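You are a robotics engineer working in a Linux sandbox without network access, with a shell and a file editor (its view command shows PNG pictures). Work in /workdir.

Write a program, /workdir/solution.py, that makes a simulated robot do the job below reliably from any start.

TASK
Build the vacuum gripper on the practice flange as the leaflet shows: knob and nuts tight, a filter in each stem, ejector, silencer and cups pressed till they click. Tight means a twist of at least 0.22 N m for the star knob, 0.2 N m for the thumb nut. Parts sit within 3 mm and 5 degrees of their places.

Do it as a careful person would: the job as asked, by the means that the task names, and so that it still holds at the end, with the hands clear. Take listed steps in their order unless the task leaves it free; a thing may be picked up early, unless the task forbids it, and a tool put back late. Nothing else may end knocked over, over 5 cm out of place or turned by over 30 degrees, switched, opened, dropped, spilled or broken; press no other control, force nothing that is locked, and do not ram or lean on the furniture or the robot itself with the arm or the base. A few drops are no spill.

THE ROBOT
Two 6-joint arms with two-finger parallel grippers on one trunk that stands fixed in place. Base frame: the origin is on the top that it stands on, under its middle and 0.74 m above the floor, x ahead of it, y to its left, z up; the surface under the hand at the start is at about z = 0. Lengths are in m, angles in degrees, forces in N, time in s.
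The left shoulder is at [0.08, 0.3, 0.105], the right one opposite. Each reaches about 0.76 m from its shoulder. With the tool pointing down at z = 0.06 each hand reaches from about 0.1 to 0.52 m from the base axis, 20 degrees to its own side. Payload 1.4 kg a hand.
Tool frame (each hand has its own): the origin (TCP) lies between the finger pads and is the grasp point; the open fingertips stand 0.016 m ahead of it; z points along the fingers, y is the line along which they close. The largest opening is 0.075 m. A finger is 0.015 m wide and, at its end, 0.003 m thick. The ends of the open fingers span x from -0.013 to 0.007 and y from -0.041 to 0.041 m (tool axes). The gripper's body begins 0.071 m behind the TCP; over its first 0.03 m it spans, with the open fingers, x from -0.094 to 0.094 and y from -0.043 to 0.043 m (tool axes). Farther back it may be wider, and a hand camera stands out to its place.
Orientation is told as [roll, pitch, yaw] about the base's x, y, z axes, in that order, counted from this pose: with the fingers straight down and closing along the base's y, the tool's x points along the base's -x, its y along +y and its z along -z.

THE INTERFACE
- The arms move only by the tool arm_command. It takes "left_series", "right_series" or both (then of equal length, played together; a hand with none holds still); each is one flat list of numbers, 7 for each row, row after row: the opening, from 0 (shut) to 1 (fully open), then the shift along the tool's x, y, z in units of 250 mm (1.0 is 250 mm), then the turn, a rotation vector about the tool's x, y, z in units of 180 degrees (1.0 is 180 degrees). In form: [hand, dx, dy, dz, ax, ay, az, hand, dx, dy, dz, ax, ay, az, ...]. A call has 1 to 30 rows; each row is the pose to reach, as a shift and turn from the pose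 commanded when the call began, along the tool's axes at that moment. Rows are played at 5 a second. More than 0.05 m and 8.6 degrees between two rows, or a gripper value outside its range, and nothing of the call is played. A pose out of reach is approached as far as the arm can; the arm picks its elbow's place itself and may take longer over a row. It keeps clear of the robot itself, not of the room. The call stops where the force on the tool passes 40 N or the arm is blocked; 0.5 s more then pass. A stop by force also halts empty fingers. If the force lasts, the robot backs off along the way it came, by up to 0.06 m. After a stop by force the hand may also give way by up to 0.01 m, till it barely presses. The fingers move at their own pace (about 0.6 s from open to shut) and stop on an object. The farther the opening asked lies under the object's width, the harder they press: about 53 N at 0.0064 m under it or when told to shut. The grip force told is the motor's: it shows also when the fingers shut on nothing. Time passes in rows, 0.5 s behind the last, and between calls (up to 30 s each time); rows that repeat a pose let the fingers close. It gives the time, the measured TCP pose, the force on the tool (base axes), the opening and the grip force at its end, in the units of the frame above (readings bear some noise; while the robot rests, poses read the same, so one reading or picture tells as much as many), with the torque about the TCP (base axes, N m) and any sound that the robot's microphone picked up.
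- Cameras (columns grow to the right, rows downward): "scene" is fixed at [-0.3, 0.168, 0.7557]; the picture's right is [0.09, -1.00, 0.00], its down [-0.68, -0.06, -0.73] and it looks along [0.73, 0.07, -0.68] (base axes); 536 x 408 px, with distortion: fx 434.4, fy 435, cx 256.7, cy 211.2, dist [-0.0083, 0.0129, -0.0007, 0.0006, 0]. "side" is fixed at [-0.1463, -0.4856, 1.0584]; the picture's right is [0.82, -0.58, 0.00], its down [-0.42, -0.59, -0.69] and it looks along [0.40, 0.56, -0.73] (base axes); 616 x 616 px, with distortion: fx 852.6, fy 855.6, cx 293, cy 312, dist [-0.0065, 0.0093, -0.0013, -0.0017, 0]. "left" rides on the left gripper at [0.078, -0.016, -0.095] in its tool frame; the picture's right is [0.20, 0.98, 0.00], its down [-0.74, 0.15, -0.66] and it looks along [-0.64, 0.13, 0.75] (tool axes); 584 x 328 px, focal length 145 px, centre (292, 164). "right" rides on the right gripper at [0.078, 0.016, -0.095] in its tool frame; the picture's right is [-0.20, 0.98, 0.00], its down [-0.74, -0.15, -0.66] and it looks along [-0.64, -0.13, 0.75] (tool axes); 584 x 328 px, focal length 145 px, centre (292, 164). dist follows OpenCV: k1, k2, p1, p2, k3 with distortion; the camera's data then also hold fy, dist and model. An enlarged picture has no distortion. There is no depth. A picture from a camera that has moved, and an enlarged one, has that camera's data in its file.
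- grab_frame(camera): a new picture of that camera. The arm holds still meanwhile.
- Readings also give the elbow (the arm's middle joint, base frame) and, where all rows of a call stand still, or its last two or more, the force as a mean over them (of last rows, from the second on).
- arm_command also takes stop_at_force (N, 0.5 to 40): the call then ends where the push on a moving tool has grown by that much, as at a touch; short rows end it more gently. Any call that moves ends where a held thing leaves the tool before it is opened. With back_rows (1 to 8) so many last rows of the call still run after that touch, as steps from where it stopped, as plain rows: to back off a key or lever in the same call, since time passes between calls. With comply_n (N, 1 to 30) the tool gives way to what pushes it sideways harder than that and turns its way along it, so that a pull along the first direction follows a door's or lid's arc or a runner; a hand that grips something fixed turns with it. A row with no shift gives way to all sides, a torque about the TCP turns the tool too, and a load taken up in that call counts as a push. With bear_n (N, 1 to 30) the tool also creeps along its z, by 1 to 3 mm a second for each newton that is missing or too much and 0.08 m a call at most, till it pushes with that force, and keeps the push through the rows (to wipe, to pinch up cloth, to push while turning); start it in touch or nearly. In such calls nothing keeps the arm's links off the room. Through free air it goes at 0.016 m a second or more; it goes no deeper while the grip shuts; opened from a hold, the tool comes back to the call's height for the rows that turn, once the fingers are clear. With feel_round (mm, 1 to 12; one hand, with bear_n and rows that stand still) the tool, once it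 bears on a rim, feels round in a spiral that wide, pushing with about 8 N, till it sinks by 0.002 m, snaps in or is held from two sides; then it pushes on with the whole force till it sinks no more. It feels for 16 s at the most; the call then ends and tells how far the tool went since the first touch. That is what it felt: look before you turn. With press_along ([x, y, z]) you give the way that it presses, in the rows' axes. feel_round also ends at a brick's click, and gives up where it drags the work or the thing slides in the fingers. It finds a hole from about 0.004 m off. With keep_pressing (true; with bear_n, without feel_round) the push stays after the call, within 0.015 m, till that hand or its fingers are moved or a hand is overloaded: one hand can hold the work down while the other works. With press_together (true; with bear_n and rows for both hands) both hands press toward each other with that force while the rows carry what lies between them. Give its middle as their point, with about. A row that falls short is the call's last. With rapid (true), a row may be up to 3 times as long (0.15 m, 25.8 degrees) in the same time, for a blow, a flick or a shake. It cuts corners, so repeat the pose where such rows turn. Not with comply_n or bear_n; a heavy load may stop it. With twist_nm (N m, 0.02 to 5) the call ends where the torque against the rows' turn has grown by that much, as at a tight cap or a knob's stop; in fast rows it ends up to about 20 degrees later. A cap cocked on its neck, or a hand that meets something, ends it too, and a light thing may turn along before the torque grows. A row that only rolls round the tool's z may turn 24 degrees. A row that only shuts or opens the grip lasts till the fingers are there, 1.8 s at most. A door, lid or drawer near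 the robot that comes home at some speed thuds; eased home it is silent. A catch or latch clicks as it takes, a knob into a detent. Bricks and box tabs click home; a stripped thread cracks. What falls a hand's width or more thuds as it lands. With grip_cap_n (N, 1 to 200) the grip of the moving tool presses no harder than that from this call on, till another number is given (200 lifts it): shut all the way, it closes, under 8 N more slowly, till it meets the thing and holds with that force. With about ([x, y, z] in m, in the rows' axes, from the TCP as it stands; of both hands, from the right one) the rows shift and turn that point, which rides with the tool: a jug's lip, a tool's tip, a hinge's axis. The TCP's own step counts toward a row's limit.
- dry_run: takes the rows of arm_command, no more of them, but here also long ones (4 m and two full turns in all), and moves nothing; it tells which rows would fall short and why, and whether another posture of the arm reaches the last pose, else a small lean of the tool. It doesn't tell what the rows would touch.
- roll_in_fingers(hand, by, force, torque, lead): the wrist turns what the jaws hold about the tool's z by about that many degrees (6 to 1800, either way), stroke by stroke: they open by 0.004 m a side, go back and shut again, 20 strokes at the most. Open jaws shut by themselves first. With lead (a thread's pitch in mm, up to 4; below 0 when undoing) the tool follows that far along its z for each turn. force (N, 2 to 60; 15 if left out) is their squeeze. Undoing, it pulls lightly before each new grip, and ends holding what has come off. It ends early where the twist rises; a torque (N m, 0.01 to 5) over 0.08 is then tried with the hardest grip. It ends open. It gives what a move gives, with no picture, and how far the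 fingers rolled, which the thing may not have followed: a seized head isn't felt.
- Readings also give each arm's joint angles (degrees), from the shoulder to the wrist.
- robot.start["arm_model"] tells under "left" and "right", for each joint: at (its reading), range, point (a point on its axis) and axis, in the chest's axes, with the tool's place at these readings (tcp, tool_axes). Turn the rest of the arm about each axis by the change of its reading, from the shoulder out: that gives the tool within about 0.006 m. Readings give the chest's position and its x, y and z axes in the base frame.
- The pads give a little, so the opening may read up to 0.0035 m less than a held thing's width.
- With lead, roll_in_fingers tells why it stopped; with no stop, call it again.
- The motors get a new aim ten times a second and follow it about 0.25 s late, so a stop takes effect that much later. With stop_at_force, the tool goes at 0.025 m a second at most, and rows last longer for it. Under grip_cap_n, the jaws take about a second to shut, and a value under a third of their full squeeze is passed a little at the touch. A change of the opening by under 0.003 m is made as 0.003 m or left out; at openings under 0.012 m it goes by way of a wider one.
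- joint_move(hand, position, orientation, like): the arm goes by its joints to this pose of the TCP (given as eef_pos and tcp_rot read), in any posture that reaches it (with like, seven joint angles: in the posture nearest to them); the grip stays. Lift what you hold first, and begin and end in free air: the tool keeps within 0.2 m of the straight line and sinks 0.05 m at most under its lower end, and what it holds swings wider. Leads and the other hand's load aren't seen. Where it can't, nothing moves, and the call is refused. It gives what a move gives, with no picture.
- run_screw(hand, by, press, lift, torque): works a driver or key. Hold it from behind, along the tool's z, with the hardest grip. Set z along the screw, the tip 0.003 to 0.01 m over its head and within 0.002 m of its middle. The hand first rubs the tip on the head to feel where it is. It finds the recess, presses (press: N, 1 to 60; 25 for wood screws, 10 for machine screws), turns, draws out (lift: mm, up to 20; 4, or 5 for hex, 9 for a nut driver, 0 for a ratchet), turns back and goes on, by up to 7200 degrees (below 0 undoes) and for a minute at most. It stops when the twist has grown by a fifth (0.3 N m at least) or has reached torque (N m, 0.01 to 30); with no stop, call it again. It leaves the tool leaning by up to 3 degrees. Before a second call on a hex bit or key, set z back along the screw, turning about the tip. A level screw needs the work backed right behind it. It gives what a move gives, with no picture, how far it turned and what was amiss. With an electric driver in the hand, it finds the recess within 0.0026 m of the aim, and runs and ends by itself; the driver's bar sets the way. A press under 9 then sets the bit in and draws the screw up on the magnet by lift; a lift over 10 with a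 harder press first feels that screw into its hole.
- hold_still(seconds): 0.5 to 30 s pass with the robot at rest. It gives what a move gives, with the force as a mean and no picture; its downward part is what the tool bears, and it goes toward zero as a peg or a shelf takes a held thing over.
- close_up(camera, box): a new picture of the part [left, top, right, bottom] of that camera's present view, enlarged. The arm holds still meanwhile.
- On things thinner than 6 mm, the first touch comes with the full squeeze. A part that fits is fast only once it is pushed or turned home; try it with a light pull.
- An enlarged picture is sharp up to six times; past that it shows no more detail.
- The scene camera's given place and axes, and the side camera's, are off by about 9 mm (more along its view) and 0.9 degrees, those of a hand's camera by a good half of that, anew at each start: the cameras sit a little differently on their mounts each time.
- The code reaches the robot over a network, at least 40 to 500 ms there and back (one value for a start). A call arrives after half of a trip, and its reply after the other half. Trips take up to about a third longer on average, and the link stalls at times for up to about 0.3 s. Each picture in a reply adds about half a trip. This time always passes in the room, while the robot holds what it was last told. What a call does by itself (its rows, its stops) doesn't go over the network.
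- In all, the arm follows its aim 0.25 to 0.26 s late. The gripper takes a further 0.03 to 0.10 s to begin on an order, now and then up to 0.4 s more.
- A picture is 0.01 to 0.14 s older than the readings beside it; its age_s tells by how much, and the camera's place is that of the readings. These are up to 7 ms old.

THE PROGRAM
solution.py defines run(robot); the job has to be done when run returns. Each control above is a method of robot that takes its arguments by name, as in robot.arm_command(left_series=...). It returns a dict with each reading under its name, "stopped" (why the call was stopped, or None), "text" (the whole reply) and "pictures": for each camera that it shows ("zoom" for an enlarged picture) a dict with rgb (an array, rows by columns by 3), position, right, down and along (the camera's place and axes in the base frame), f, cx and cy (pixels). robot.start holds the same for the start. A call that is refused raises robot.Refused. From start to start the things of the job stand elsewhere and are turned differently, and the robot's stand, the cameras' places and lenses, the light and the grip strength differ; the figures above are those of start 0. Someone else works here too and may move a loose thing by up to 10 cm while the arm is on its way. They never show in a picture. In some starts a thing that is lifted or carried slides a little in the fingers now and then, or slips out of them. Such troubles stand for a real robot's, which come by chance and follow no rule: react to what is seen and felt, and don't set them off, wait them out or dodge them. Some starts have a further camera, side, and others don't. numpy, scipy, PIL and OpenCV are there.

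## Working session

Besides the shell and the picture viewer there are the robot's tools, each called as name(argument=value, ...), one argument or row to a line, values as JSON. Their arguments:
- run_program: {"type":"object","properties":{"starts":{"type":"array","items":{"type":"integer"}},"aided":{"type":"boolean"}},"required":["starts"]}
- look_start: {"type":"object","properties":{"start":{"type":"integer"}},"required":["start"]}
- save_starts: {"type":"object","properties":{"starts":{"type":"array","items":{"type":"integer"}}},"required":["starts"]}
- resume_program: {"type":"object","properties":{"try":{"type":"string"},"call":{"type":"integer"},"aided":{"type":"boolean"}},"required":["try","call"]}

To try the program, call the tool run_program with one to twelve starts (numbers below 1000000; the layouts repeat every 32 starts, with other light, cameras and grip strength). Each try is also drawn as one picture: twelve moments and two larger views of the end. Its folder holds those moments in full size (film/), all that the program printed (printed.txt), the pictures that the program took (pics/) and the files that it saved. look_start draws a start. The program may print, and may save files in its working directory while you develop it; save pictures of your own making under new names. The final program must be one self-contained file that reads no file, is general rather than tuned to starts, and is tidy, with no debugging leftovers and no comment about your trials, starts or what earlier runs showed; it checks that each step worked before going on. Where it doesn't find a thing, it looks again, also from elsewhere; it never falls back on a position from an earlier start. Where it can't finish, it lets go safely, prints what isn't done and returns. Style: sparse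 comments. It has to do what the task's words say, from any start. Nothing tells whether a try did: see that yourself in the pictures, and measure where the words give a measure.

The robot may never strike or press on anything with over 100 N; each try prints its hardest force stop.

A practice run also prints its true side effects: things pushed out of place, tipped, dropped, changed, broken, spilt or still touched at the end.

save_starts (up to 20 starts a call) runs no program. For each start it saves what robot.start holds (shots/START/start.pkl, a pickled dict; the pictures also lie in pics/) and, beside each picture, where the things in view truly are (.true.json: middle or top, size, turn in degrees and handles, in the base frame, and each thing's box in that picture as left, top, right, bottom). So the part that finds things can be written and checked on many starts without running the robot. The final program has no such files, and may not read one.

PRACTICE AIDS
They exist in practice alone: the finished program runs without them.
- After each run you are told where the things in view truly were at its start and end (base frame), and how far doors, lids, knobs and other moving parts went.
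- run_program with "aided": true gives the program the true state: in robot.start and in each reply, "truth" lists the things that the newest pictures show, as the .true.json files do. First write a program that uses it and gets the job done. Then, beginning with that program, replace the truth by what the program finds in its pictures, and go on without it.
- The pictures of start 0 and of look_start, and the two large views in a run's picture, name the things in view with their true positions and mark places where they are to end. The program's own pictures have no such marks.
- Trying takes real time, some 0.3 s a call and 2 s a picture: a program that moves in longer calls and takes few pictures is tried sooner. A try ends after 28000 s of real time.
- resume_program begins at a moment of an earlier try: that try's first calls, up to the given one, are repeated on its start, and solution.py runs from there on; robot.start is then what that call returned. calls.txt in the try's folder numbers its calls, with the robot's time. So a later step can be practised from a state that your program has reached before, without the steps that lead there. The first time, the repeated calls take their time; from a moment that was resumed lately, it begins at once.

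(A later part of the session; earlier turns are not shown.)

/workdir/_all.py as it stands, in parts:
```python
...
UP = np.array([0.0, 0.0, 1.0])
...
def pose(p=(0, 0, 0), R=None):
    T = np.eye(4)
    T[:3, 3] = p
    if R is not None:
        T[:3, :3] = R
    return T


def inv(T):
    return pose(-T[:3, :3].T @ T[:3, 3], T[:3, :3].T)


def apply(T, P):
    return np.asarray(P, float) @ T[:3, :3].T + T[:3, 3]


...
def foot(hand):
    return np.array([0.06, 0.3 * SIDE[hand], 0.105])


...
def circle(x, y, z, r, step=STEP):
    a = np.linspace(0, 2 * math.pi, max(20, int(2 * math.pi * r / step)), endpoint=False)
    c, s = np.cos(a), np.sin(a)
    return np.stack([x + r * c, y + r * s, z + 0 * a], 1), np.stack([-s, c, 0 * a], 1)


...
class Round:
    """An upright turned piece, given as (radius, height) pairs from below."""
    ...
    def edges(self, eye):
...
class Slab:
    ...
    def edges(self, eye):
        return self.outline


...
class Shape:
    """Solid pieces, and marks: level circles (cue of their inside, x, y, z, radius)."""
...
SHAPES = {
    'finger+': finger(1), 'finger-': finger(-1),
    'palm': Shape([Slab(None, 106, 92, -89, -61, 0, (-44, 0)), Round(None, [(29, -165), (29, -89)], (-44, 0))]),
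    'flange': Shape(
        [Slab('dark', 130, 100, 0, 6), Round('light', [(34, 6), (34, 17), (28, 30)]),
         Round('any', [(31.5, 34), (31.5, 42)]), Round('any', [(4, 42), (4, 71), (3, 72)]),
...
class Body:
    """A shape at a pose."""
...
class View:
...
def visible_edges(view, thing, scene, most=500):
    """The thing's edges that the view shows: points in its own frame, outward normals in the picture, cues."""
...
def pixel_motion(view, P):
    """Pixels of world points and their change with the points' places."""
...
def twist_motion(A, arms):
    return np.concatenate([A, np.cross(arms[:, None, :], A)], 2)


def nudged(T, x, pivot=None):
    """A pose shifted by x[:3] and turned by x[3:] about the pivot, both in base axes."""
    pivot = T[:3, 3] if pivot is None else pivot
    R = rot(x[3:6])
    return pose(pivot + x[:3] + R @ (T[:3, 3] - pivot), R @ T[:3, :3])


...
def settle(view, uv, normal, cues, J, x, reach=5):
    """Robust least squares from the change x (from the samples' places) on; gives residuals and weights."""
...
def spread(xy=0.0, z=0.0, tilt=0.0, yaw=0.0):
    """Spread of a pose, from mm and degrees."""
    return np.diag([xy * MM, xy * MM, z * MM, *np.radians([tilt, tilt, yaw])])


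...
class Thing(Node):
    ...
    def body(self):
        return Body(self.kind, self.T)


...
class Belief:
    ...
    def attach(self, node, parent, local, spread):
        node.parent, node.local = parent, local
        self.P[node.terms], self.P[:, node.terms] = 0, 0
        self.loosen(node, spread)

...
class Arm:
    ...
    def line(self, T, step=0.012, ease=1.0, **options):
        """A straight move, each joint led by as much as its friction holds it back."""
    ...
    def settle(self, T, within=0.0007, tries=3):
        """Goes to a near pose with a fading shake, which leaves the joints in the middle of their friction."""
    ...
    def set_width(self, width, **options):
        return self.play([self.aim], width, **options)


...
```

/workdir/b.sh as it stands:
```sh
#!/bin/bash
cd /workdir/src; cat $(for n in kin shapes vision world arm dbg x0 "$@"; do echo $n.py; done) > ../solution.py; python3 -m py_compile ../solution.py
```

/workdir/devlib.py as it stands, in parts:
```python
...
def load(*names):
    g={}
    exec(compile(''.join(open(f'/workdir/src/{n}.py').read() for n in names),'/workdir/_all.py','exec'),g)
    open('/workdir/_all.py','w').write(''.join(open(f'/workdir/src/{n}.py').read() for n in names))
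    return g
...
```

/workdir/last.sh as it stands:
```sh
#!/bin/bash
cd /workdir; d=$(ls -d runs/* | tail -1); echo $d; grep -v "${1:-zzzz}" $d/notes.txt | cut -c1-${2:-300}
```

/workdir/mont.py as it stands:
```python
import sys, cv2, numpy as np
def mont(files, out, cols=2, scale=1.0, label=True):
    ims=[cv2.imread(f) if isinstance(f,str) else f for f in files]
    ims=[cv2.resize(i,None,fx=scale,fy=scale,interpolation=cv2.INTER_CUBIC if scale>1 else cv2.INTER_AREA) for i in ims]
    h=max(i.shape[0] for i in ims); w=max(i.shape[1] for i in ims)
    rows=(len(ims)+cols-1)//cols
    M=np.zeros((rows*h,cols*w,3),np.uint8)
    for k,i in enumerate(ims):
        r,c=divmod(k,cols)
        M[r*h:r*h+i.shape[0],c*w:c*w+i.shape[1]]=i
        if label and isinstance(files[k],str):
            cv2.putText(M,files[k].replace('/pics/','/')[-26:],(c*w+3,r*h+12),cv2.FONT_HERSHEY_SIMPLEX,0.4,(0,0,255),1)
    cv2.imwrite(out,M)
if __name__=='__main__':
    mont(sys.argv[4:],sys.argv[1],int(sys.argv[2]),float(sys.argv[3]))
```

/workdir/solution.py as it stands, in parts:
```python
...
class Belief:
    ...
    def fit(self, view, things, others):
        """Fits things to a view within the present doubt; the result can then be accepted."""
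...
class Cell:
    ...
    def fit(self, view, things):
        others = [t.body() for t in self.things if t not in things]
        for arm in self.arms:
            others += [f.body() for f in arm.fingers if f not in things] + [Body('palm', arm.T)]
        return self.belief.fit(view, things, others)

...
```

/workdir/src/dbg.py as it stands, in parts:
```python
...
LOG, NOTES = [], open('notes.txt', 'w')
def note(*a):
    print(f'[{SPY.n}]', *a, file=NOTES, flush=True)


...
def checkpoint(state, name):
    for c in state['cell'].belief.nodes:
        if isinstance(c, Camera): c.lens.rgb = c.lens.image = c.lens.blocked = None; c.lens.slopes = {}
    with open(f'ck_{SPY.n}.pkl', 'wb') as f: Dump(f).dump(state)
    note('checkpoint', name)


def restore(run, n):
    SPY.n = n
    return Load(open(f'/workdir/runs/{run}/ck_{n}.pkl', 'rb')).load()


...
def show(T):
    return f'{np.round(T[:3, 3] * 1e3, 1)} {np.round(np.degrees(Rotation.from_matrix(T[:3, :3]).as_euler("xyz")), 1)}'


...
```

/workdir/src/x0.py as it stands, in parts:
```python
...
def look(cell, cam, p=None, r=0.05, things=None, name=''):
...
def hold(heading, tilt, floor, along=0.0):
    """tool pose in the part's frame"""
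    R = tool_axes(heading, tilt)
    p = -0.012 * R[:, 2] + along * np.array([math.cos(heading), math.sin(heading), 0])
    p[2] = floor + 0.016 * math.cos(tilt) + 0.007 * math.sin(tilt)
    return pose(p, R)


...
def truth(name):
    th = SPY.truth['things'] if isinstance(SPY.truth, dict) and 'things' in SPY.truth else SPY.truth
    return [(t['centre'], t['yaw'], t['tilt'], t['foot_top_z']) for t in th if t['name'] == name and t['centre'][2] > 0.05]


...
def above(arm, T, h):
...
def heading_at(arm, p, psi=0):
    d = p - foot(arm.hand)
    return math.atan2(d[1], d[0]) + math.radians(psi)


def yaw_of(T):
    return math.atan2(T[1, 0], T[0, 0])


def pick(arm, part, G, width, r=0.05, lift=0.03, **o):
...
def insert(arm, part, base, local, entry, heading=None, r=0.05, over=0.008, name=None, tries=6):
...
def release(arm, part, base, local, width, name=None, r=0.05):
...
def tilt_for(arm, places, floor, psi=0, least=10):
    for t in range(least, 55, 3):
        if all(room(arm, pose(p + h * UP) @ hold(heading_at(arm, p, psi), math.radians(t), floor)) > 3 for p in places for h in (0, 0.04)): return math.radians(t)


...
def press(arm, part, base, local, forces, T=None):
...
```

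View /workdir/v/a.png

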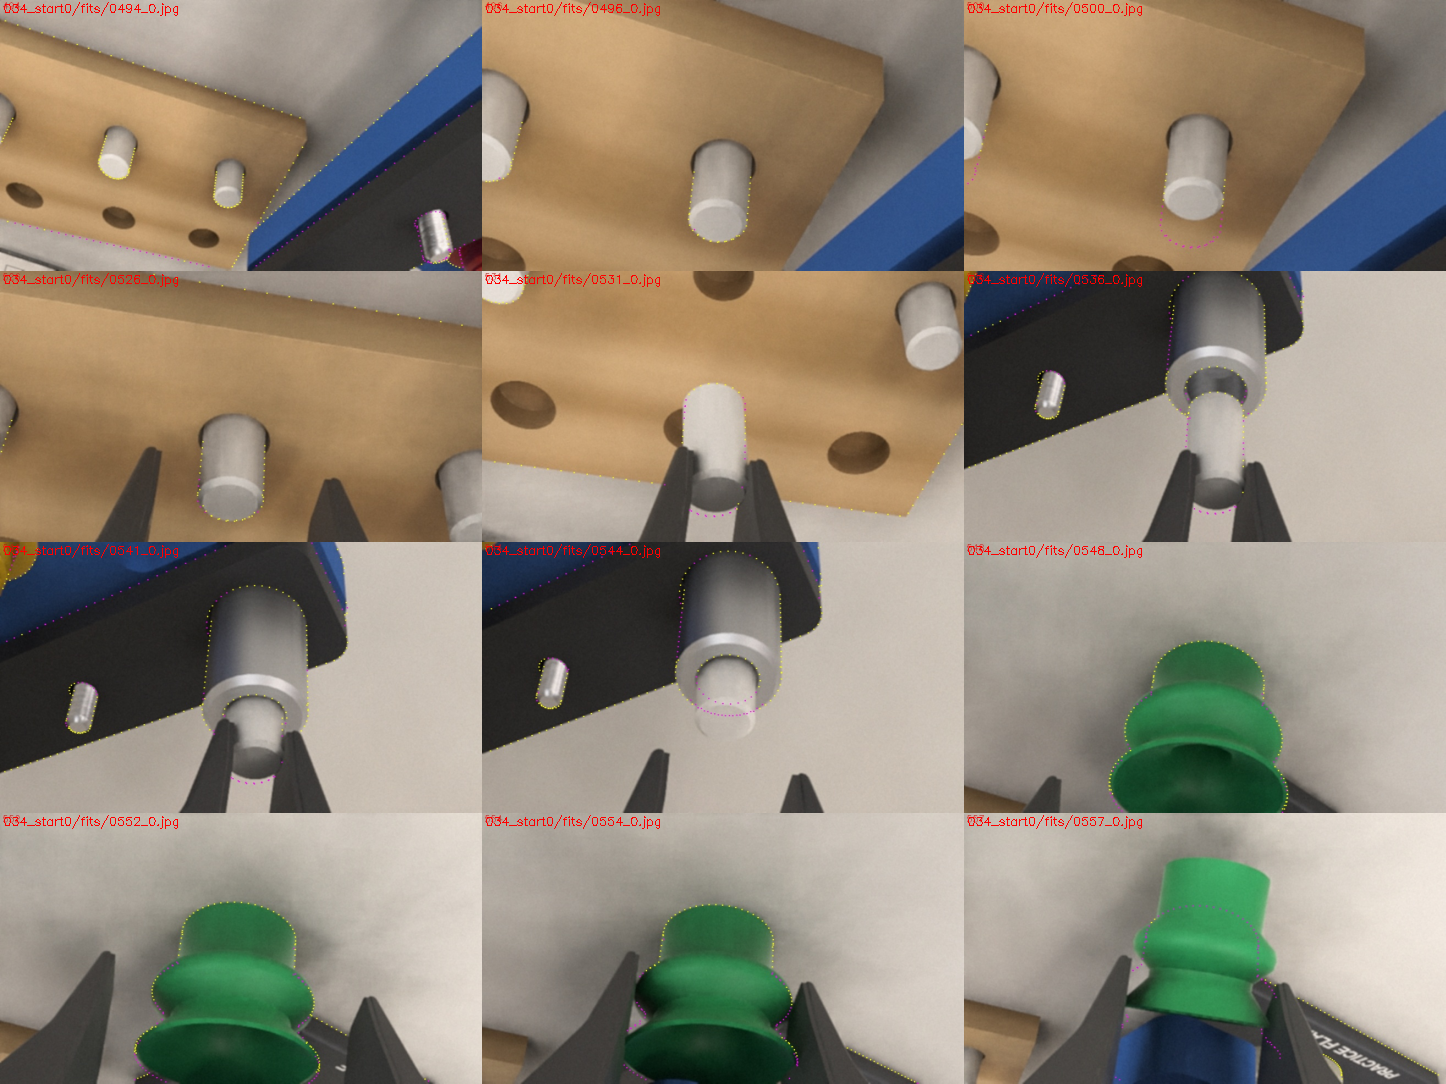

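```bash
cd /workdir && python3 - <<'EOF'
from devlib import *
lay=pickle.load(open('lay.pkl','rb'))
def sd(p):
    p=np.abs(p[:2])*1e3
    def box(c,h): 
        d=np.abs(p-c)-h; return np.linalg.norm(np.maximum(d,0))+min(d.max(),0)
    return min(box([0,0],[75,24]),box([87,0],[17,68]))
im=np.full((900,1200,3),255,np.uint8)
def px(p): return (int(600+p[0]*1100),int(380-p[1]*1100))
col={'suction cup':(0,160,0),'filter':(160,160,160),'cup stem':(255,0,255),'star knob':(0,0,0),'keeper plate':(0,0,200),'gripper frame':(255,0,0)}
for s in range(32):
    F=lay[s]['flange']; out={}
    for t in lay[s]['things']:
        p=apply(inv(F),t['centre'])
        if t['name'] in col:
            out.setdefault(t['name'],[]).append(round(sd(p)))
            cv2.circle(im,px(p),{'suction cup':6,'gripper frame':9}.get(t['name'],3),col[t['name']],1 if t['name']=='suction cup' else -1)
    cv2.circle(im,px(apply(inv(F),foot('right' if s==6 else 'left'))),50,(0,128,255),1)
    print(s,{k[:6]:sorted(v)[:2] for k,v in out.items()})
for c,h in (([0,0],[75,24]),([87,0],[17,68]),([-87,0],[17,68])):
    c=np.array(c)/1e3;h=np.array(h)/1e3; cv2.rectangle(im,px(c-h),px(c+h),(255,0,0),1)
cv2.imwrite('v/b.png',im)
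EOF
```

```text
0 {'grippe': [186], 'cup st': [43, 72], 'filter': [12, 60], 'keeper': [235, 250], 'star k': [120], 'suctio': [0, 96]}
1 {'grippe': [64], 'cup st': [40, 56], 'filter': [-9, 30], 'keeper': [123, 168], 'star k': [79], 'suctio': [9, 94]}
2 {'grippe': [98], 'cup st': [45, 59], 'filter': [-4, 37], 'keeper': [142, 168], 'star k': [81], 'suctio': [44, 54]}
3 {'grippe': [119], 'cup st': [78, 118], 'filter': [59, 107], 'keeper': [244, 255], 'star k': [52], 'suctio': [63, 148]}
4 {'grippe': [165], 'cup st': [85, 125], 'filter': [65, 113], 'keeper': [103, 120], 'star k': [109], 'suctio': [15, 91]}
5 {'grippe': [175], 'cup st': [139, 175], 'filter': [107, 149], 'keeper': [225, 232], 'star k': [28], 'suctio': [91, 148]}
6 {'grippe': [164], 'cup st': [108, 132], 'filter': [63, 99], 'keeper': [206, 212], 'star k': [47], 'suctio': [75, 82]}
7 {'grippe': [85], 'cup st': [68, 71], 'filter': [18, 32], 'keeper': [191, 242], 'star k': [24], 'suctio': [36, 118]}
8 {'grippe': [105], 'cup st': [70, 108], 'filter': [48, 96], 'keeper': [182, 198], 'star k': [3], 'suctio': [49, 62]}
9 {'grippe': [79], 'cup st': [108, 125], 'filter': [59, 87], 'keeper': [213, 233], 'star k': [-4], 'suctio': [68, 76]}
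10 {'grippe': [85], 'cup st': [89, 104], 'filter': [39, 67], 'keeper': [110, 145], 'star k': [23], 'suctio': [71, 125]}
11 {'grippe': [115], 'cup st': [133, 165], 'filter': [97, 137], 'keeper': [81, 94], 'star k': [-16], 'suctio': [73, 95]}
12 {'grippe': [65], 'cup st': [31, 59], 'filter': [4, 51], 'keeper': [138, 157], 'star k': [83], 'suctio': [29, 138]}
13 {'grippe': [74], 'cup st': [77, 95], 'filter': [28, 62], 'keeper': [209, 222], 'star k': [51], 'suctio': [-16, 105]}
14 {'grippe': [164], 'cup st': [106, 126], 'filter': [59, 90], 'keeper': [206, 255], 'star k': [26], 'suctio': [79, 98]}
15 {'grippe': [67], 'cup st': [72, 75], 'filter': [22, 32], 'keeper': [193, 236], 'star k': [44], 'suctio': [-16, 85]}
16 {'grippe': [57], 'cup st': [72, 97], 'filter': [27, 70], 'keeper': [220, 247], 'star k': [128], 'suctio': [37, 112]}
17 {'grippe': [149], 'cup st': [63, 89], 'filter': [20, 66], 'keeper': [138, 157], 'star k': [33], 'suctio': [10, 84]}
18 {'grippe': [180], 'cup st': [44, 85], 'filter': [36, 83], 'keeper': [212, 243], 'star k': [66], 'suctio': [19, 98]}
19 {'grippe': [78], 'cup st': [118, 151], 'filter': [83, 127], 'keeper': [112, 125], 'star k': [42], 'suctio': [-9, 149]}
20 {'grippe': [155], 'cup st': [115, 140], 'filter': [70, 106], 'keeper': [139, 176], 'star k': [97], 'suctio': [60, 127]}
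21 {'grippe': [99], 'cup st': [33, 71], 'filter': [22, 68], 'keeper': [84, 97], 'star k': [107], 'suctio': [63, 146]}
22 {'grippe': [117], 'cup st': [121, 150], 'filter': [81, 119], 'keeper': [222, 250], 'star k': [87], 'suctio': [0, 144]}
23 {'grippe': [156], 'cup st': [103, 148], 'filter': [95, 143], 'keeper': [115, 152], 'star k': [15], 'suctio': [24, 76]}
24 {'grippe': [115], 'cup st': [144, 182], 'filter': [115, 160], 'keeper': [134, 177], 'star k': [125], 'suctio': [32, 59]}
25 {'grippe': [116], 'cup st': [81, 127], 'filter': [81, 127], 'keeper': [175, 228], 'star k': [32], 'suctio': [71, 146]}
26 {'grippe': [140], 'cup st': [78, 106], 'filter': [37, 82], 'keeper': [155, 203], 'star k': [58], 'suctio': [19, 38]}
27 {'grippe': [80], 'cup st': [114, 160], 'filter': [108, 156], 'keeper': [174, 226], 'star k': [72], 'suctio': [50, 139]}
28 {'grippe': [95], 'cup st': [54, 55], 'filter': [6, 17], 'keeper': [219, 220], 'star k': [-12], 'suctio': [69, 140]}
29 {'grippe': [103], 'cup st': [121, 146], 'filter': [77, 114], 'keeper': [109, 160], 'star k': [95], 'suctio': [18, 88]}
30 {'grippe': [96], 'cup st': [137, 172], 'filter': [104, 146], 'keeper': [223, 223], 'star k': [23], 'suctio': [38, 121]}
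31 {'grippe': [102], 'cup st': [71, 112], 'filter': [55, 102], 'keeper': [145, 175], 'star k': [87], 'suctio': [16, 111]}
```

View /workdir/v/b.png

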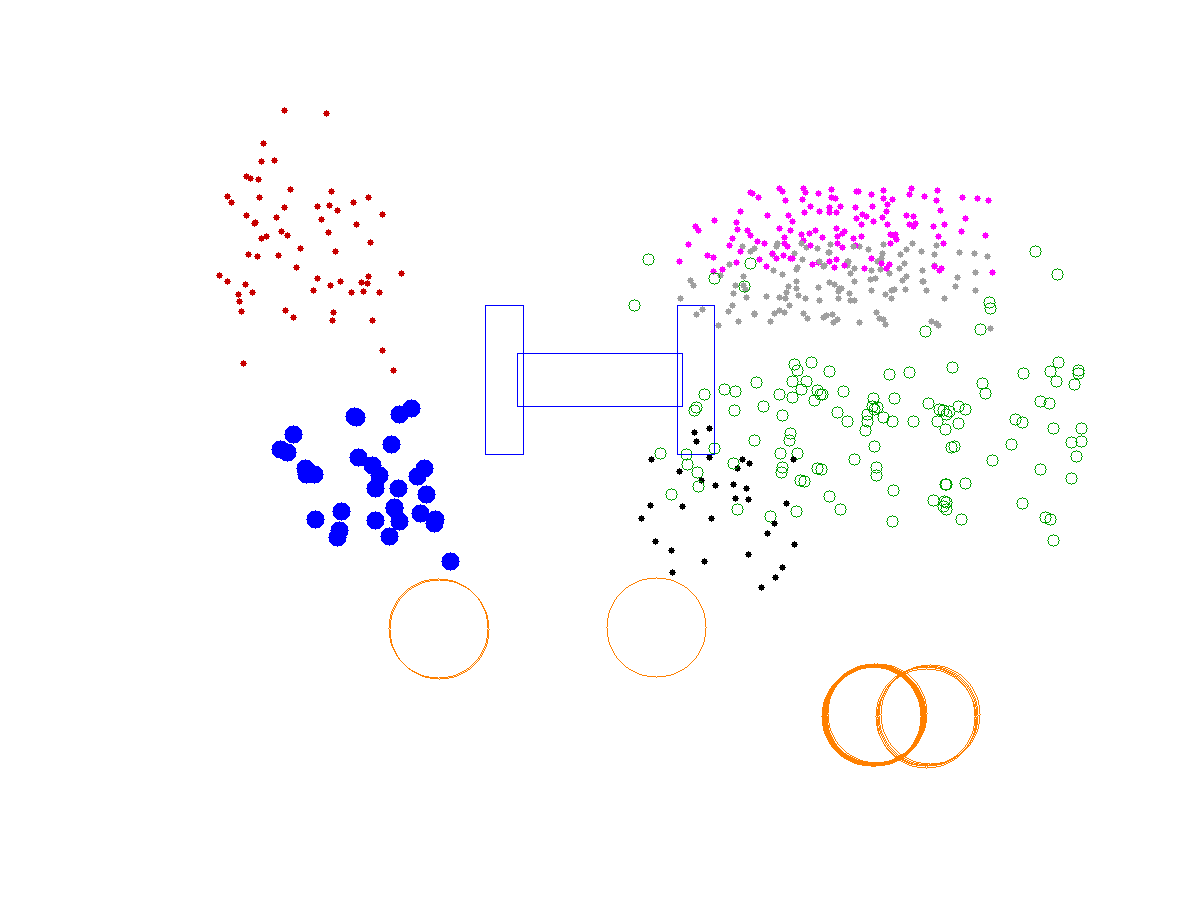

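```bash
cd /workdir && cat > src/e2.py <<'EOF'


def main(robot):
    W = restore('033_start0', 492)
    cell = W['cell']; L = cell.arms[0]; side = cell.fixed[0]; fr = W['frame']
    stems = sorted([W[f'stem{i}'] for i in range(4)], key=lambda s: -np.linalg.norm(s.p - foot('left')))
    part, st = W['filter2'], stems[0]
    t = tilt_for(L, [part.p, st.p + 0.04 * UP], 0.016, 0, 10); note('tilt', math.degrees(t))
    pick(L, part, hold(heading_at(L, part.p) - yaw_of(part.T), t, 0.015), 0.03, 0.03)
    local = pose([0, 0, 0.028])
    G = insert(L, part, st, local, 0.012, heading_at(L, st.p), 0.035, -0.002, 'filter')
    L.set_width(0.022); L.held = None; cell.belief.attach(part, st, local, spread(0.3, 1, 0.5, 0))
    L.line(above(L, L.T, 0.02)); look(cell, L.camera, st.p + 0.04 * UP, 0.03); note(show(part.local), truth('filter'), LOG[-2][3].get('heard'), LOG[-3][3].get('heard'))
    checkpoint(W, 'filter')
    part = W['cup1']
    t = tilt_for(L, [part.p, st.p + 0.04 * UP], 0.016, 0, 10); note('tilt', math.degrees(t))
    pick(L, part, hold(heading_at(L, part.p) - yaw_of(part.T), t, 0.010), 0.06, 0.04)
    checkpoint(W, 'held')
    G = insert(L, part, st, local, 0.024, heading_at(L, st.p), 0.045, 0.0, 'suction cup', 2)
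    checkpoint(W, 'cup on')
    press(L, part, st, local, range(3, 33, 3))
    release(L, part, st, local, 0.055, 'suction cup')
    checkpoint(W, 'cup')
EOF
./b.sh e2
```

```text
(no output)
```

resume_program(
  try="033_start0",
  call=492,
  aided=true,
)

```text
start 0: the program ran to its end; ended at 993 s after 64 calls; force stops 0; side effects: none; picture: runs/035_start0/film.png
truly, at the start (base frame, m): gripper frame middle [0.612, 0.511, 0.02], turned -167.0 degrees; cup stem middle [0.458, 0.109, 0.029], turned -120.0 degrees; filter middle [0.414, 0.134, 0.016], turned -120.0 degrees; cup stem middle [0.434, 0.067, 0.029], turned -120.0 degrees; filter middle [0.39, 0.092, 0.016], turned -120.0 degrees; cup stem middle [0.41, 0.026, 0.029], turned -120.0 degrees; filter middle [0.367, 0.05, 0.016], turned -120.0 degrees; cup stem middle [0.386, -0.016, 0.029], turned -120.0 degrees; filter middle [0.343, 0.009, 0.016], turned -120.0 degrees; keeper plate middle [0.754, 0.437, 0.016], turned -47.0 degrees; keeper plate middle [0.803, 0.384, 0.016], turned -47.0 degrees; star knob middle [0.214, 0.264, 0.008], turned -124.0 degrees; suction cup middle [0.334, 0.231, 0.018], turned -146.0 degrees; suction cup middle [0.301, 0.128, 0.018], turned -155.0 degrees; suction cup middle [0.226, 0.064, 0.018], turned -155.0 degrees; suction cup middle [0.169, -0.046, 0.018], turned -143.0 degrees
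truly, at the end (base frame, m): gripper frame middle [0.451, 0.26, 0.062], turned -135.0 degrees; cup stem middle [0.478, 0.356, 0.073], turned -86.0 degrees; filter middle [0.414, 0.134, 0.016], turned -120.0 degrees; cup stem middle [0.548, 0.286, 0.073], turned -89.0 degrees; filter middle [0.39, 0.092, 0.016], turned -120.0 degrees; cup stem middle [0.425, 0.163, 0.073], turned -102.0 degrees; filter middle [0.548, 0.286, 0.098], turned -81.0 degrees; cup stem middle [0.355, 0.234, 0.073], turned -88.0 degrees; filter middle [0.343, 0.009, 0.016], turned -120.0 degrees; keeper plate middle [0.513, 0.321, 0.066], turned -135.0 degrees; keeper plate middle [0.389, 0.199, 0.066], turned -135.0 degrees; star knob middle [0.451, 0.26, 0.066], turned -147.0 degrees; suction cup middle [0.334, 0.231, 0.018], turned -146.0 degrees; suction cup middle [0.548, 0.286, 0.108], turned -120.0 degrees; suction cup middle [0.226, 0.064, 0.018], turned -155.0 degrees; suction cup middle [0.169, -0.046, 0.018], turned -143.0 degrees
calls 556 real 168
```

```bash
cd /workdir && ./last.sh look 240; d=$(ls -d runs/* | tail -1); ls $d/fits | tr '\n' ' '; rm -f v/*.png; python3 mont.py v/a.png 3 0.55 $(ls $d/fits/* | tail -9)
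```

```text
runs/035_start0
[492] tilt 25.0
[500] gap [1.   1.2  2.02] [0.  0.5 0. ]
[501] grabbed filter width 0.0104 force 53.1 [ 7.7  0.  30.3] [180.  -24.9 180. ]
[503] lifted [ 0.1  1.4 -0.6] 0.0104
[505] [ 8.4 -0.3 28.7] [ 179.6  -23.9 -180. ]
[513] try [ 0.1  1.4 15.5] [  0.2   0.1 133.6] -> [ 0.3 -0.3  1.1] [  0.3  -0.  133.6] [ 0.7  0.2 -0.3]
[514] [0.  0.5 0.9] [  0.   -0.2 133.6] [([0.549, 0.285, 0.098], -82.0, 1, [0.086, 0.11])]
[517] [ 0.1  0.1 27.8] [-0.1  0.1 -0. ] [([0.549, 0.285, 0.098], -81.0, 0, [0.086, 0.11])] None None
[517] checkpoint filter
[517] tilt 25.0
[525] gap [-0.06  0.19  0.51] [-0.2  0.7  0.1]
[526] grabbed cup width 0.0328 force 50.8 [ 6.   0.  26.5] [180.  -25.2 180. ]
[528] lifted [-0.3 -0.4 -0.8] 0.0328
[530] [ 6.6 -0.1 26.6] [-179.8  -26.2  180. ]
[530] checkpoint held
[538] try [ 0.7  1.9 28.4] [  0.   -0.4 133.3] -> [-0.6 -1.9 12.4] [  0.1  -0.3 133.6] [ 0.4 -0.4  0.7]
[539] push 8 [ 0.5 -0.7  8.9] [  0.2  -0.6 133.5] [ 0.2 -0.3 -1. ] [ 0.   -0.03  0.01]
[540] push 2 [ 0.1 -0.8  4.6] [  0.1  -0.8 133.5] [-0.6 -1.1  0.8] [-0.02  0.02  0.02]
[541] push -4 [-0.1 -0.3  4. ] [  0.1  -1.  133.5] [-0.3  0.3  6.6] [0.01 0.16 0.  ]
[542] [-0.3  0.2  5.1] [  0.   -1.1 133.5] [([0.549, 0.286, 0.109], -120.0, 2, [0.09, 0.128])]
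[542] checkpoint cup on
[543] press 3 None [ 1.  -2.6  4.6] [  0.2  -0.8 133.5] [ 0.5 -0.1  2.4] [-0.01  0.01 -0.03] 0.04 None
[544] press 6 None [ 1.8 -2.3  3. ] [  0.2  -0.5 133.4] [-0.4 -0.3  4.4] [ 0.03  0.02 -0.01] 0.04 None
[545] press 9 None [ 1.5 -3.   2.2] [  0.1  -0.3 133.4] [ 1.8 -0.1  9.8] [0.   0.05 0.02] 0.04 None
[546] press 12 None [ 2.3 -3.   0.6] [ -0.   -0.1 133.5] [ 0.7 -0.6 11.2] [-0.02  0.08  0.  ] 0.04 None
[547] press 15 None [ 3.7 -3.3 -0.8] [  0.    0.3 133.5] [ 1.3 -0.5 12.7] [ 0.01 -0.01 -0.01] 0.04 None
[548] press 18 None [ 3.  -4.4 -1.9] [  0.1   0.5 133.5] [ 1.8 -0.3 16. ] [-0.01 -0.03 -0.04] 0.04 None
[549] press 21 None [ 4.3 -5.  -4.8] [  0.    1.  133.5] [ 2.5 -0.1 20.5] [ 0.   -0.1   0.02] 0.04 None
[550] press 24 None [ 4.8 -4.8 -6.4] [  0.1   1.2 133.4] [ 1.4 -0.6 21.8] [-0.01 -0.01 -0.03] 0.04 snap
[551] [ 3.9 -5.3 -6.1] [  0.    1.1 133.5]
[552] [ 0.4 -2.4  5.1] [  0.1  -0.6 133.5] [-3.5 -0.2 -1.6]
[556] released [ 0.2 -0.4  3.5] [0.3 0.1 0. ] [([0.548, 0.286, 0.108], -120.0, 0, [0.09, 0.125])]
[556] checkpoint cup
0494_0.jpg 0496_0.jpg 0500_0.jpg 0502_0.jpg 0505_0.jpg 0507_0.jpg 0510_0.jpg 0514_0.jpg 0517_0.jpg 0519_0.jpg 0521_0.jpg 0525_0.jpg 0527_0.jpg 0530_0.jpg 0532_0.jpg 0535_0.jpg 0542_0.jpg 0551_0.jpg 0556_0.jpg 
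```

View /workdir/v/a.png

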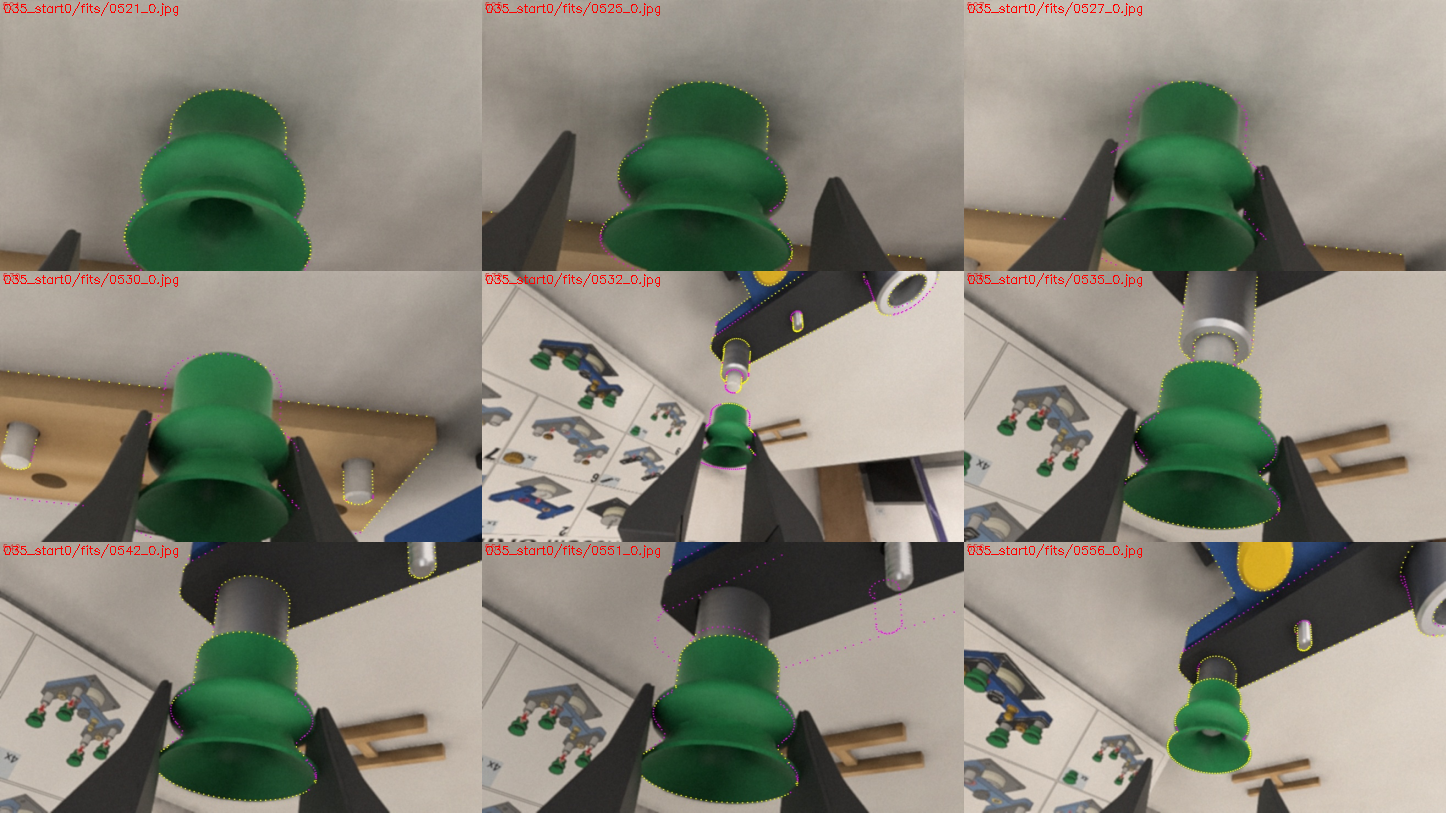

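```bash
cd /workdir && cat > replay.py <<'EOF'
"""Replays a run offline and dumps each fit's picture and bodies."""
import sys, os, pickle, cv2, numpy as np, types
run=sys.argv[1]; d=f'/workdir/runs/{run}'
LOG=pickle.load(open(d+'/log.pkl','rb'))
class Fake:
    Refused=RuntimeError
    def __init__(s):
        s.k=0; n=int(run.split('start')[1]); s.start=pickle.load(open(f'/workdir/shots/{n%32}/start.pkl','rb'))
    def __getattr__(s,name):
        def call(**a):
            n,nm,aa,r=LOG[s.k]; s.k+=1
            assert nm==name,(n,nm,name)
            return dict(r,pictures={c:dict(p,rgb=cv2.imdecode(p['rgb'],1)) for c,p in r['pictures'].items()})
        return call
os.makedirs('/tmp/rp',exist_ok=True); os.chdir('/tmp/rp')
m=types.ModuleType('solution'); sys.modules['solution']=m; g=m.__dict__
exec(compile(open(d+'/solution.py').read(),'s','exec'),g)
out=[]
def draw(fit,name=''):
    v=fit.view
    out.append(dict(run=run,n=g['SPY'].n,cam=v.camera.name,png=cv2.imencode('.png',v.rgb)[1],f=v.f,c=v.c,T=v.T,white=v.white,
        bodies=[(b.kind,b.T,float(s),int(c)) for b,s,c in zip(fit.bodies,fit.support,fit.count)],others=[(b.kind,b.T) for b in fit.scene[len(fit.bodies):]]))
g['draw']=draw; g['checkpoint']=lambda *a:None
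g['run'](Fake())
os.makedirs('/workdir/dumps',exist_ok=True); pickle.dump(out,open(f'/workdir/dumps/{run}.pkl','wb')); print(run,len(out))
EOF
for r in $(ls runs | sed -n '18,35p'); do grep -q "def draw" runs/$r/solution.py && echo $r; done | xargs -P2 -n1 python3 replay.py 2>&1 | grep -v "^calls" | tail -40
```

```text
021_start0 0
022_start0 2
020_start0 10
024_start0 8
025_start0 0
023_start0 37
026_start0 0
Traceback (most recent call last):
  File "s", line 978, in run
  File "s", line 1234, in main
  File "s", line 1210, in drag
  File "s", line 821, in line
  File "s", line 791, in joints
solution.Trouble: a pose lies out of reach

027_start0 3
028_start0 30
029_start0 22
030_start0 10
031_start0 7
032_start0 32
033_start0 8
034_start0 28
035_start0 19
```

```bash
cd /workdir && cat > refine.py <<'EOF'
from devlib import *
g=load('kin','shapes','vision'); globals().update(g)
from scipy.spatial import cKDTree
def dumps(runs=None):
    out=[]
    for f in sorted(glob.glob('/workdir/dumps/*.pkl')):
        if runs is None or any(r in f for r in runs): out+=pickle.load(open(f,'rb'))
    return out
def view_of(d):
    T=d['T']; rgb=cv2.imdecode(d['png'],1)
    return View(dict(rgb=rgb,f=d['f'][0],fy=d['f'][1],cx=d['c'][0]+0.5,cy=d['c'][1]+0.5,position=T[:3,3],right=T[:3,0],down=T[:3,1],along=T[:3,2]),d['white'])
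def raw(shape,eye):
    parts=[(s.cue,*s.edges(eye)) for s in shape.solids if s.cue]+[m[:3] for m in shape.marks]
    return np.concatenate([p[1] for p in parts])
def cases(kind,runs=None,least=0.5,count=50,ok=lambda d,T:True):
    out=[]
    for d in dumps(runs):
        for k,(kd,T,s,c) in enumerate(d['bodies']):
            if kd==kind and s>=least and c>=count and ok(d,T):
                others=[b[:2] for j,b in enumerate(d['bodies']) if j!=k]+d['others']
                out.append(dict(d=d,T0=T,others=others))
    return out
def refine(kind,make,theta,C,prior=1.0,fixed=(),rounds=5,sp=None):
    names=[k for k in theta if k not in fixed]; th0=dict(theta); th=dict(theta)
    for c in C:
        c['view']=view_of(c['d']); c['x']=np.zeros(6)
        c['S']=sp if sp is not None else spread(1.2,1.2,0.6,0.5) if c['d']['cam'] in('left','right') else spread(3,3,0.4,0.5)
    for it in range(rounds):
        SHAPES[kind]=make(**th); alt=[make(**dict(th,**{k:th[k]+0.02})) for k in names]
        H=np.eye(len(names))/prior**2; b=-np.array([th[k]-th0[k] for k in names])/prior**2; keep=[]; sup=[]
        for c in C:
            v=c['view']; body=Body(kind,nudged(c['T0'],c['S']@c['x'])); c['body']=body
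            P,normal,cues=visible_edges(v,body,[Body(*o) for o in c['others']])
            if len(P)<20: continue
            Pw=apply(body.T,P); uv,A=pixel_motion(v,Pw); J=twist_motion(A,Pw-body.T[:3,3])@c['S']
            eye=apply(inv(body.T),v.T[:3,3]); D=[]
            for s in alt:
                Q=raw(s,eye); D.append((Q[cKDTree(Q).query(P)[1]]-P)/0.02)
            D=np.array(D); D[np.linalg.norm(D,axis=2)>0.004]=0
            Jt=np.einsum('nij,jk,pnk->nip',A,body.T[:3,:3],D)
            both=np.concatenate([J,Jt*(0.5 if it<2 else 0.1)],2)
            x,cov,found,target=settle(v,uv,normal,cues,both,np.r_[c['x'],np.zeros(len(names))],7)
            w=found*min(1,60/len(uv))/0.5**2; N=(normal[:,:,None]*J).sum(1); M=(normal[:,:,None]*Jt).sum(1)
            Hxx=N.T@(N*w[:,None])+np.eye(6); Hxt=N.T@(M*w[:,None]); bx=N.T@(w*target)-c['x']; K=np.linalg.inv(Hxx)
            H+=M.T@(M*w[:,None])-Hxt.T@K@Hxt; b+=M.T@(w*target)-Hxt.T@K@bx; keep.append((c,K,Hxt,bx)); sup.append(found.mean())
            c['uv'],c['found']=uv,found
        dt=np.linalg.solve(H,b)
        for k,x in zip(names,dt): th[k]+=x
        for c,K,Hxt,bx in keep: c['x']=c['x']+K@(bx-Hxt@dt)
    sd=np.sqrt(np.diag(np.linalg.inv(H)))
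    print(kind,len(keep),'pics, support %.2f'%np.mean(sup),' '.join(f'{k}={th[k]:.2f}±{s:.2f}' for k,s in zip(names,sd)))
    return th
def sheet(C,out='v/a.png',n=12,size=300,cols=4):
    C=[c for c in C if 'uv' in c]; ims=[]
    for c in [C[int(i)] for i in np.linspace(0,len(C)-1,min(n,len(C)))]:
        uv=c['uv']; mid=(uv.min(0)+uv.max(0))/2; half=np.ptp(uv,axis=0).max()/2*1.25+4; s=size/2/half
        im=cv2.warpAffine(c['view'].rgb[:,:,::-1].copy(),np.array([[s,0,size/2-s*mid[0]],[0,s,size/2-s*mid[1]]]),(size,size),flags=cv2.INTER_CUBIC)
        im=np.uint8(255*(im/255.)**0.7)
        for u,f in zip((uv-mid)*s+size/2,c['found']): cv2.circle(im,tuple(int(x) for x in np.round(u*16)),12,(0,255,255) if f else (255,0,255),-1,cv2.LINE_AA,4)
        cv2.putText(im,f"{c['d']['run'][:3]}/{c['d']['n']}",(2,12),0,0.4,(0,0,255),1); ims.append(im)
    mont(ims,out,cols)
EOF
rm -f v/*.png; python3 - <<'EOF'
from refine import *
make=lambda rb,hb,r,h0,h1,rt,h,rh: Shape([Round('yellow',[(rb,0),(rb,hb)]),Round('yellow',[(r,h0),(r,h1),(rt,h)])],[('hole',0,0,h,rh)])
C=cases('nut',['030','031'],0.45)
th=refine('nut',make,dict(rb=7.5,hb=3.5,r=12.9,h0=4,h1=12,rt=12.3,h=13,rh=3.3),C,fixed=('hb',),rounds=8)
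sheet(C,size=350)
EOF
```

```text
nut 12 pics, support 0.86 rb=7.50±1.00 r=12.57±0.03 h0=4.39±0.35 h1=13.41±0.34 rt=12.12±0.03 h=13.85±0.34 rh=3.30±0.01
```

View /workdir/v/a.png

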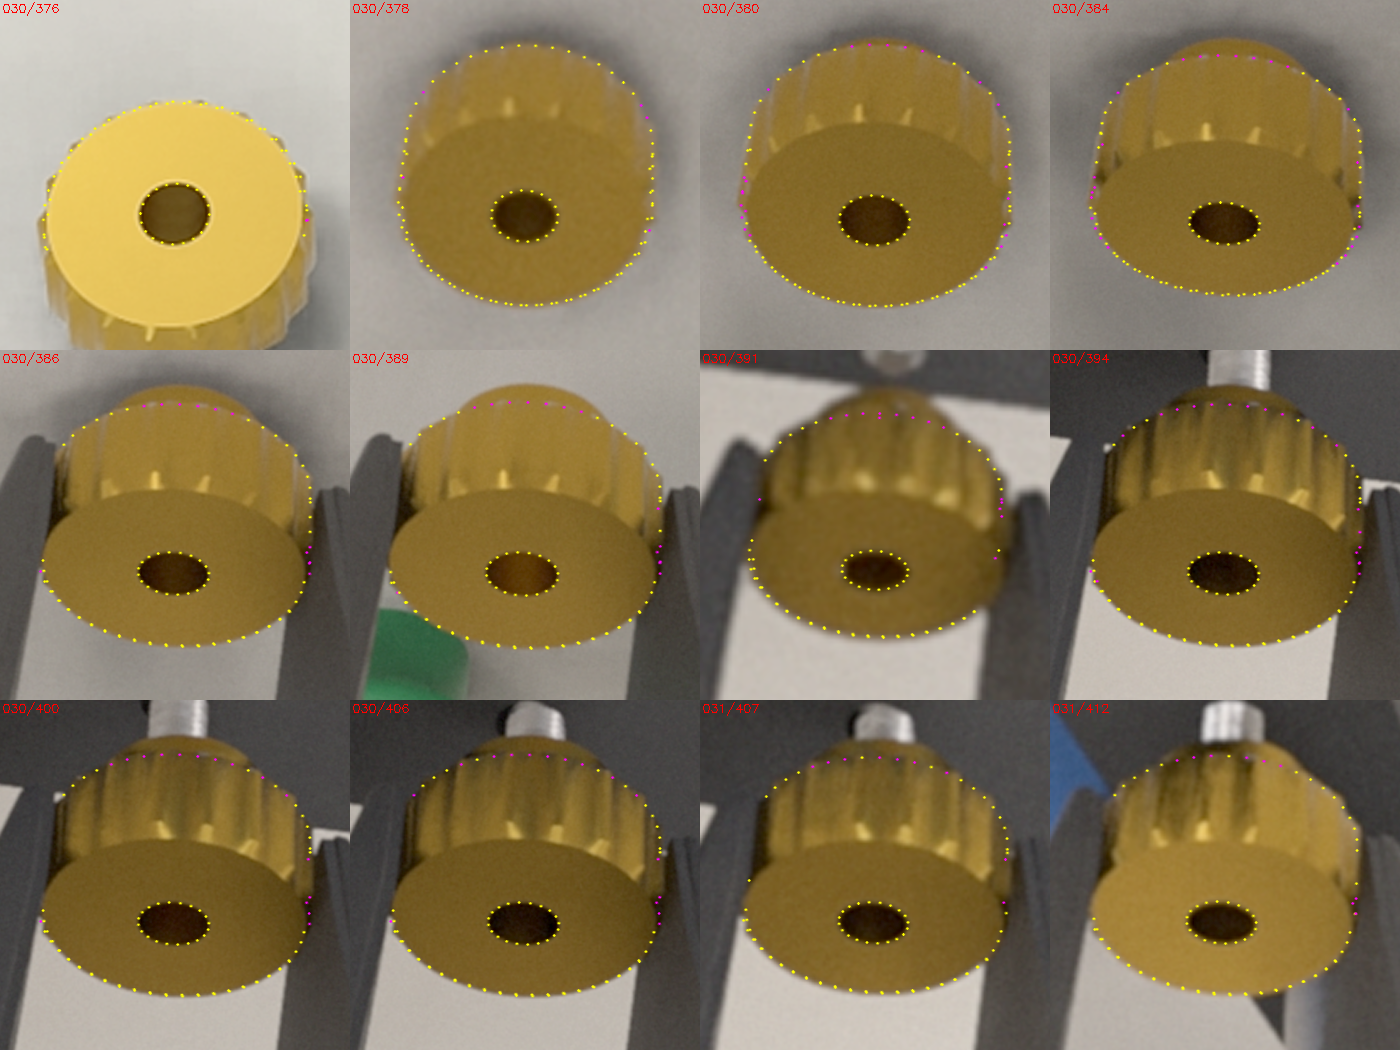

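```bash
cd /workdir && rm -f v/*.png; python3 - <<'EOF'
from refine import *
make=lambda rb,hb,r,h0,h1,rt,h,rh: Shape([Round('yellow',[(rb,0),(rb,hb)]),Round('yellow',[(r,h0),(r,h1),(rt,h)])],[('hole',0,0,h,rh)])
C=cases('nut',['030','031'],0.45)
for c in C: c['T0']=c['T0']@pose([0,0,-0.002])
th=refine('nut',make,dict(rb=8,hb=6.5,r=12.6,h0=6.5,h1=15.3,rt=12.1,h=16,rh=3.3),C,fixed=('hb',),rounds=8)
sheet(C,size=250,n=8,out='v/n.png')
make=lambda rb,hb,r,h0,h1,rt,h,rh: Shape([Round('dark',[(rb,0),(rb,hb)]),Round('dark',[(r,h0),(r,h1),(rt,h)])],[('hole',0,0,h,rh)])
C=cases('knob',None,0.45); print(len(C))
th=refine('knob',make,dict(rb=10,hb=5,r=17.3,h0=5,h1=15,rt=17,h=16,rh=4.3),C,fixed=('hb',),rounds=8)
sheet(C,size=250,n=12,out='v/k.png')
cv2.imwrite('v/a.png',np.vstack([cv2.imread('v/n.png'),cv2.imread('v/k.png')]))
EOF
```

```text
nut 12 pics, support 0.88 rb=8.28±0.06 r=12.23±0.01 h0=5.75±0.07 h1=15.90±0.07 rt=12.20±0.03 h=15.94±0.07 rh=3.32±0.01
45
knob 45 pics, support 0.76 rb=10.03±0.39 r=17.10±0.02 h0=6.19±0.21 h1=15.99±0.20 rt=17.03±0.03 h=16.09±0.20 rh=4.32±0.01
```

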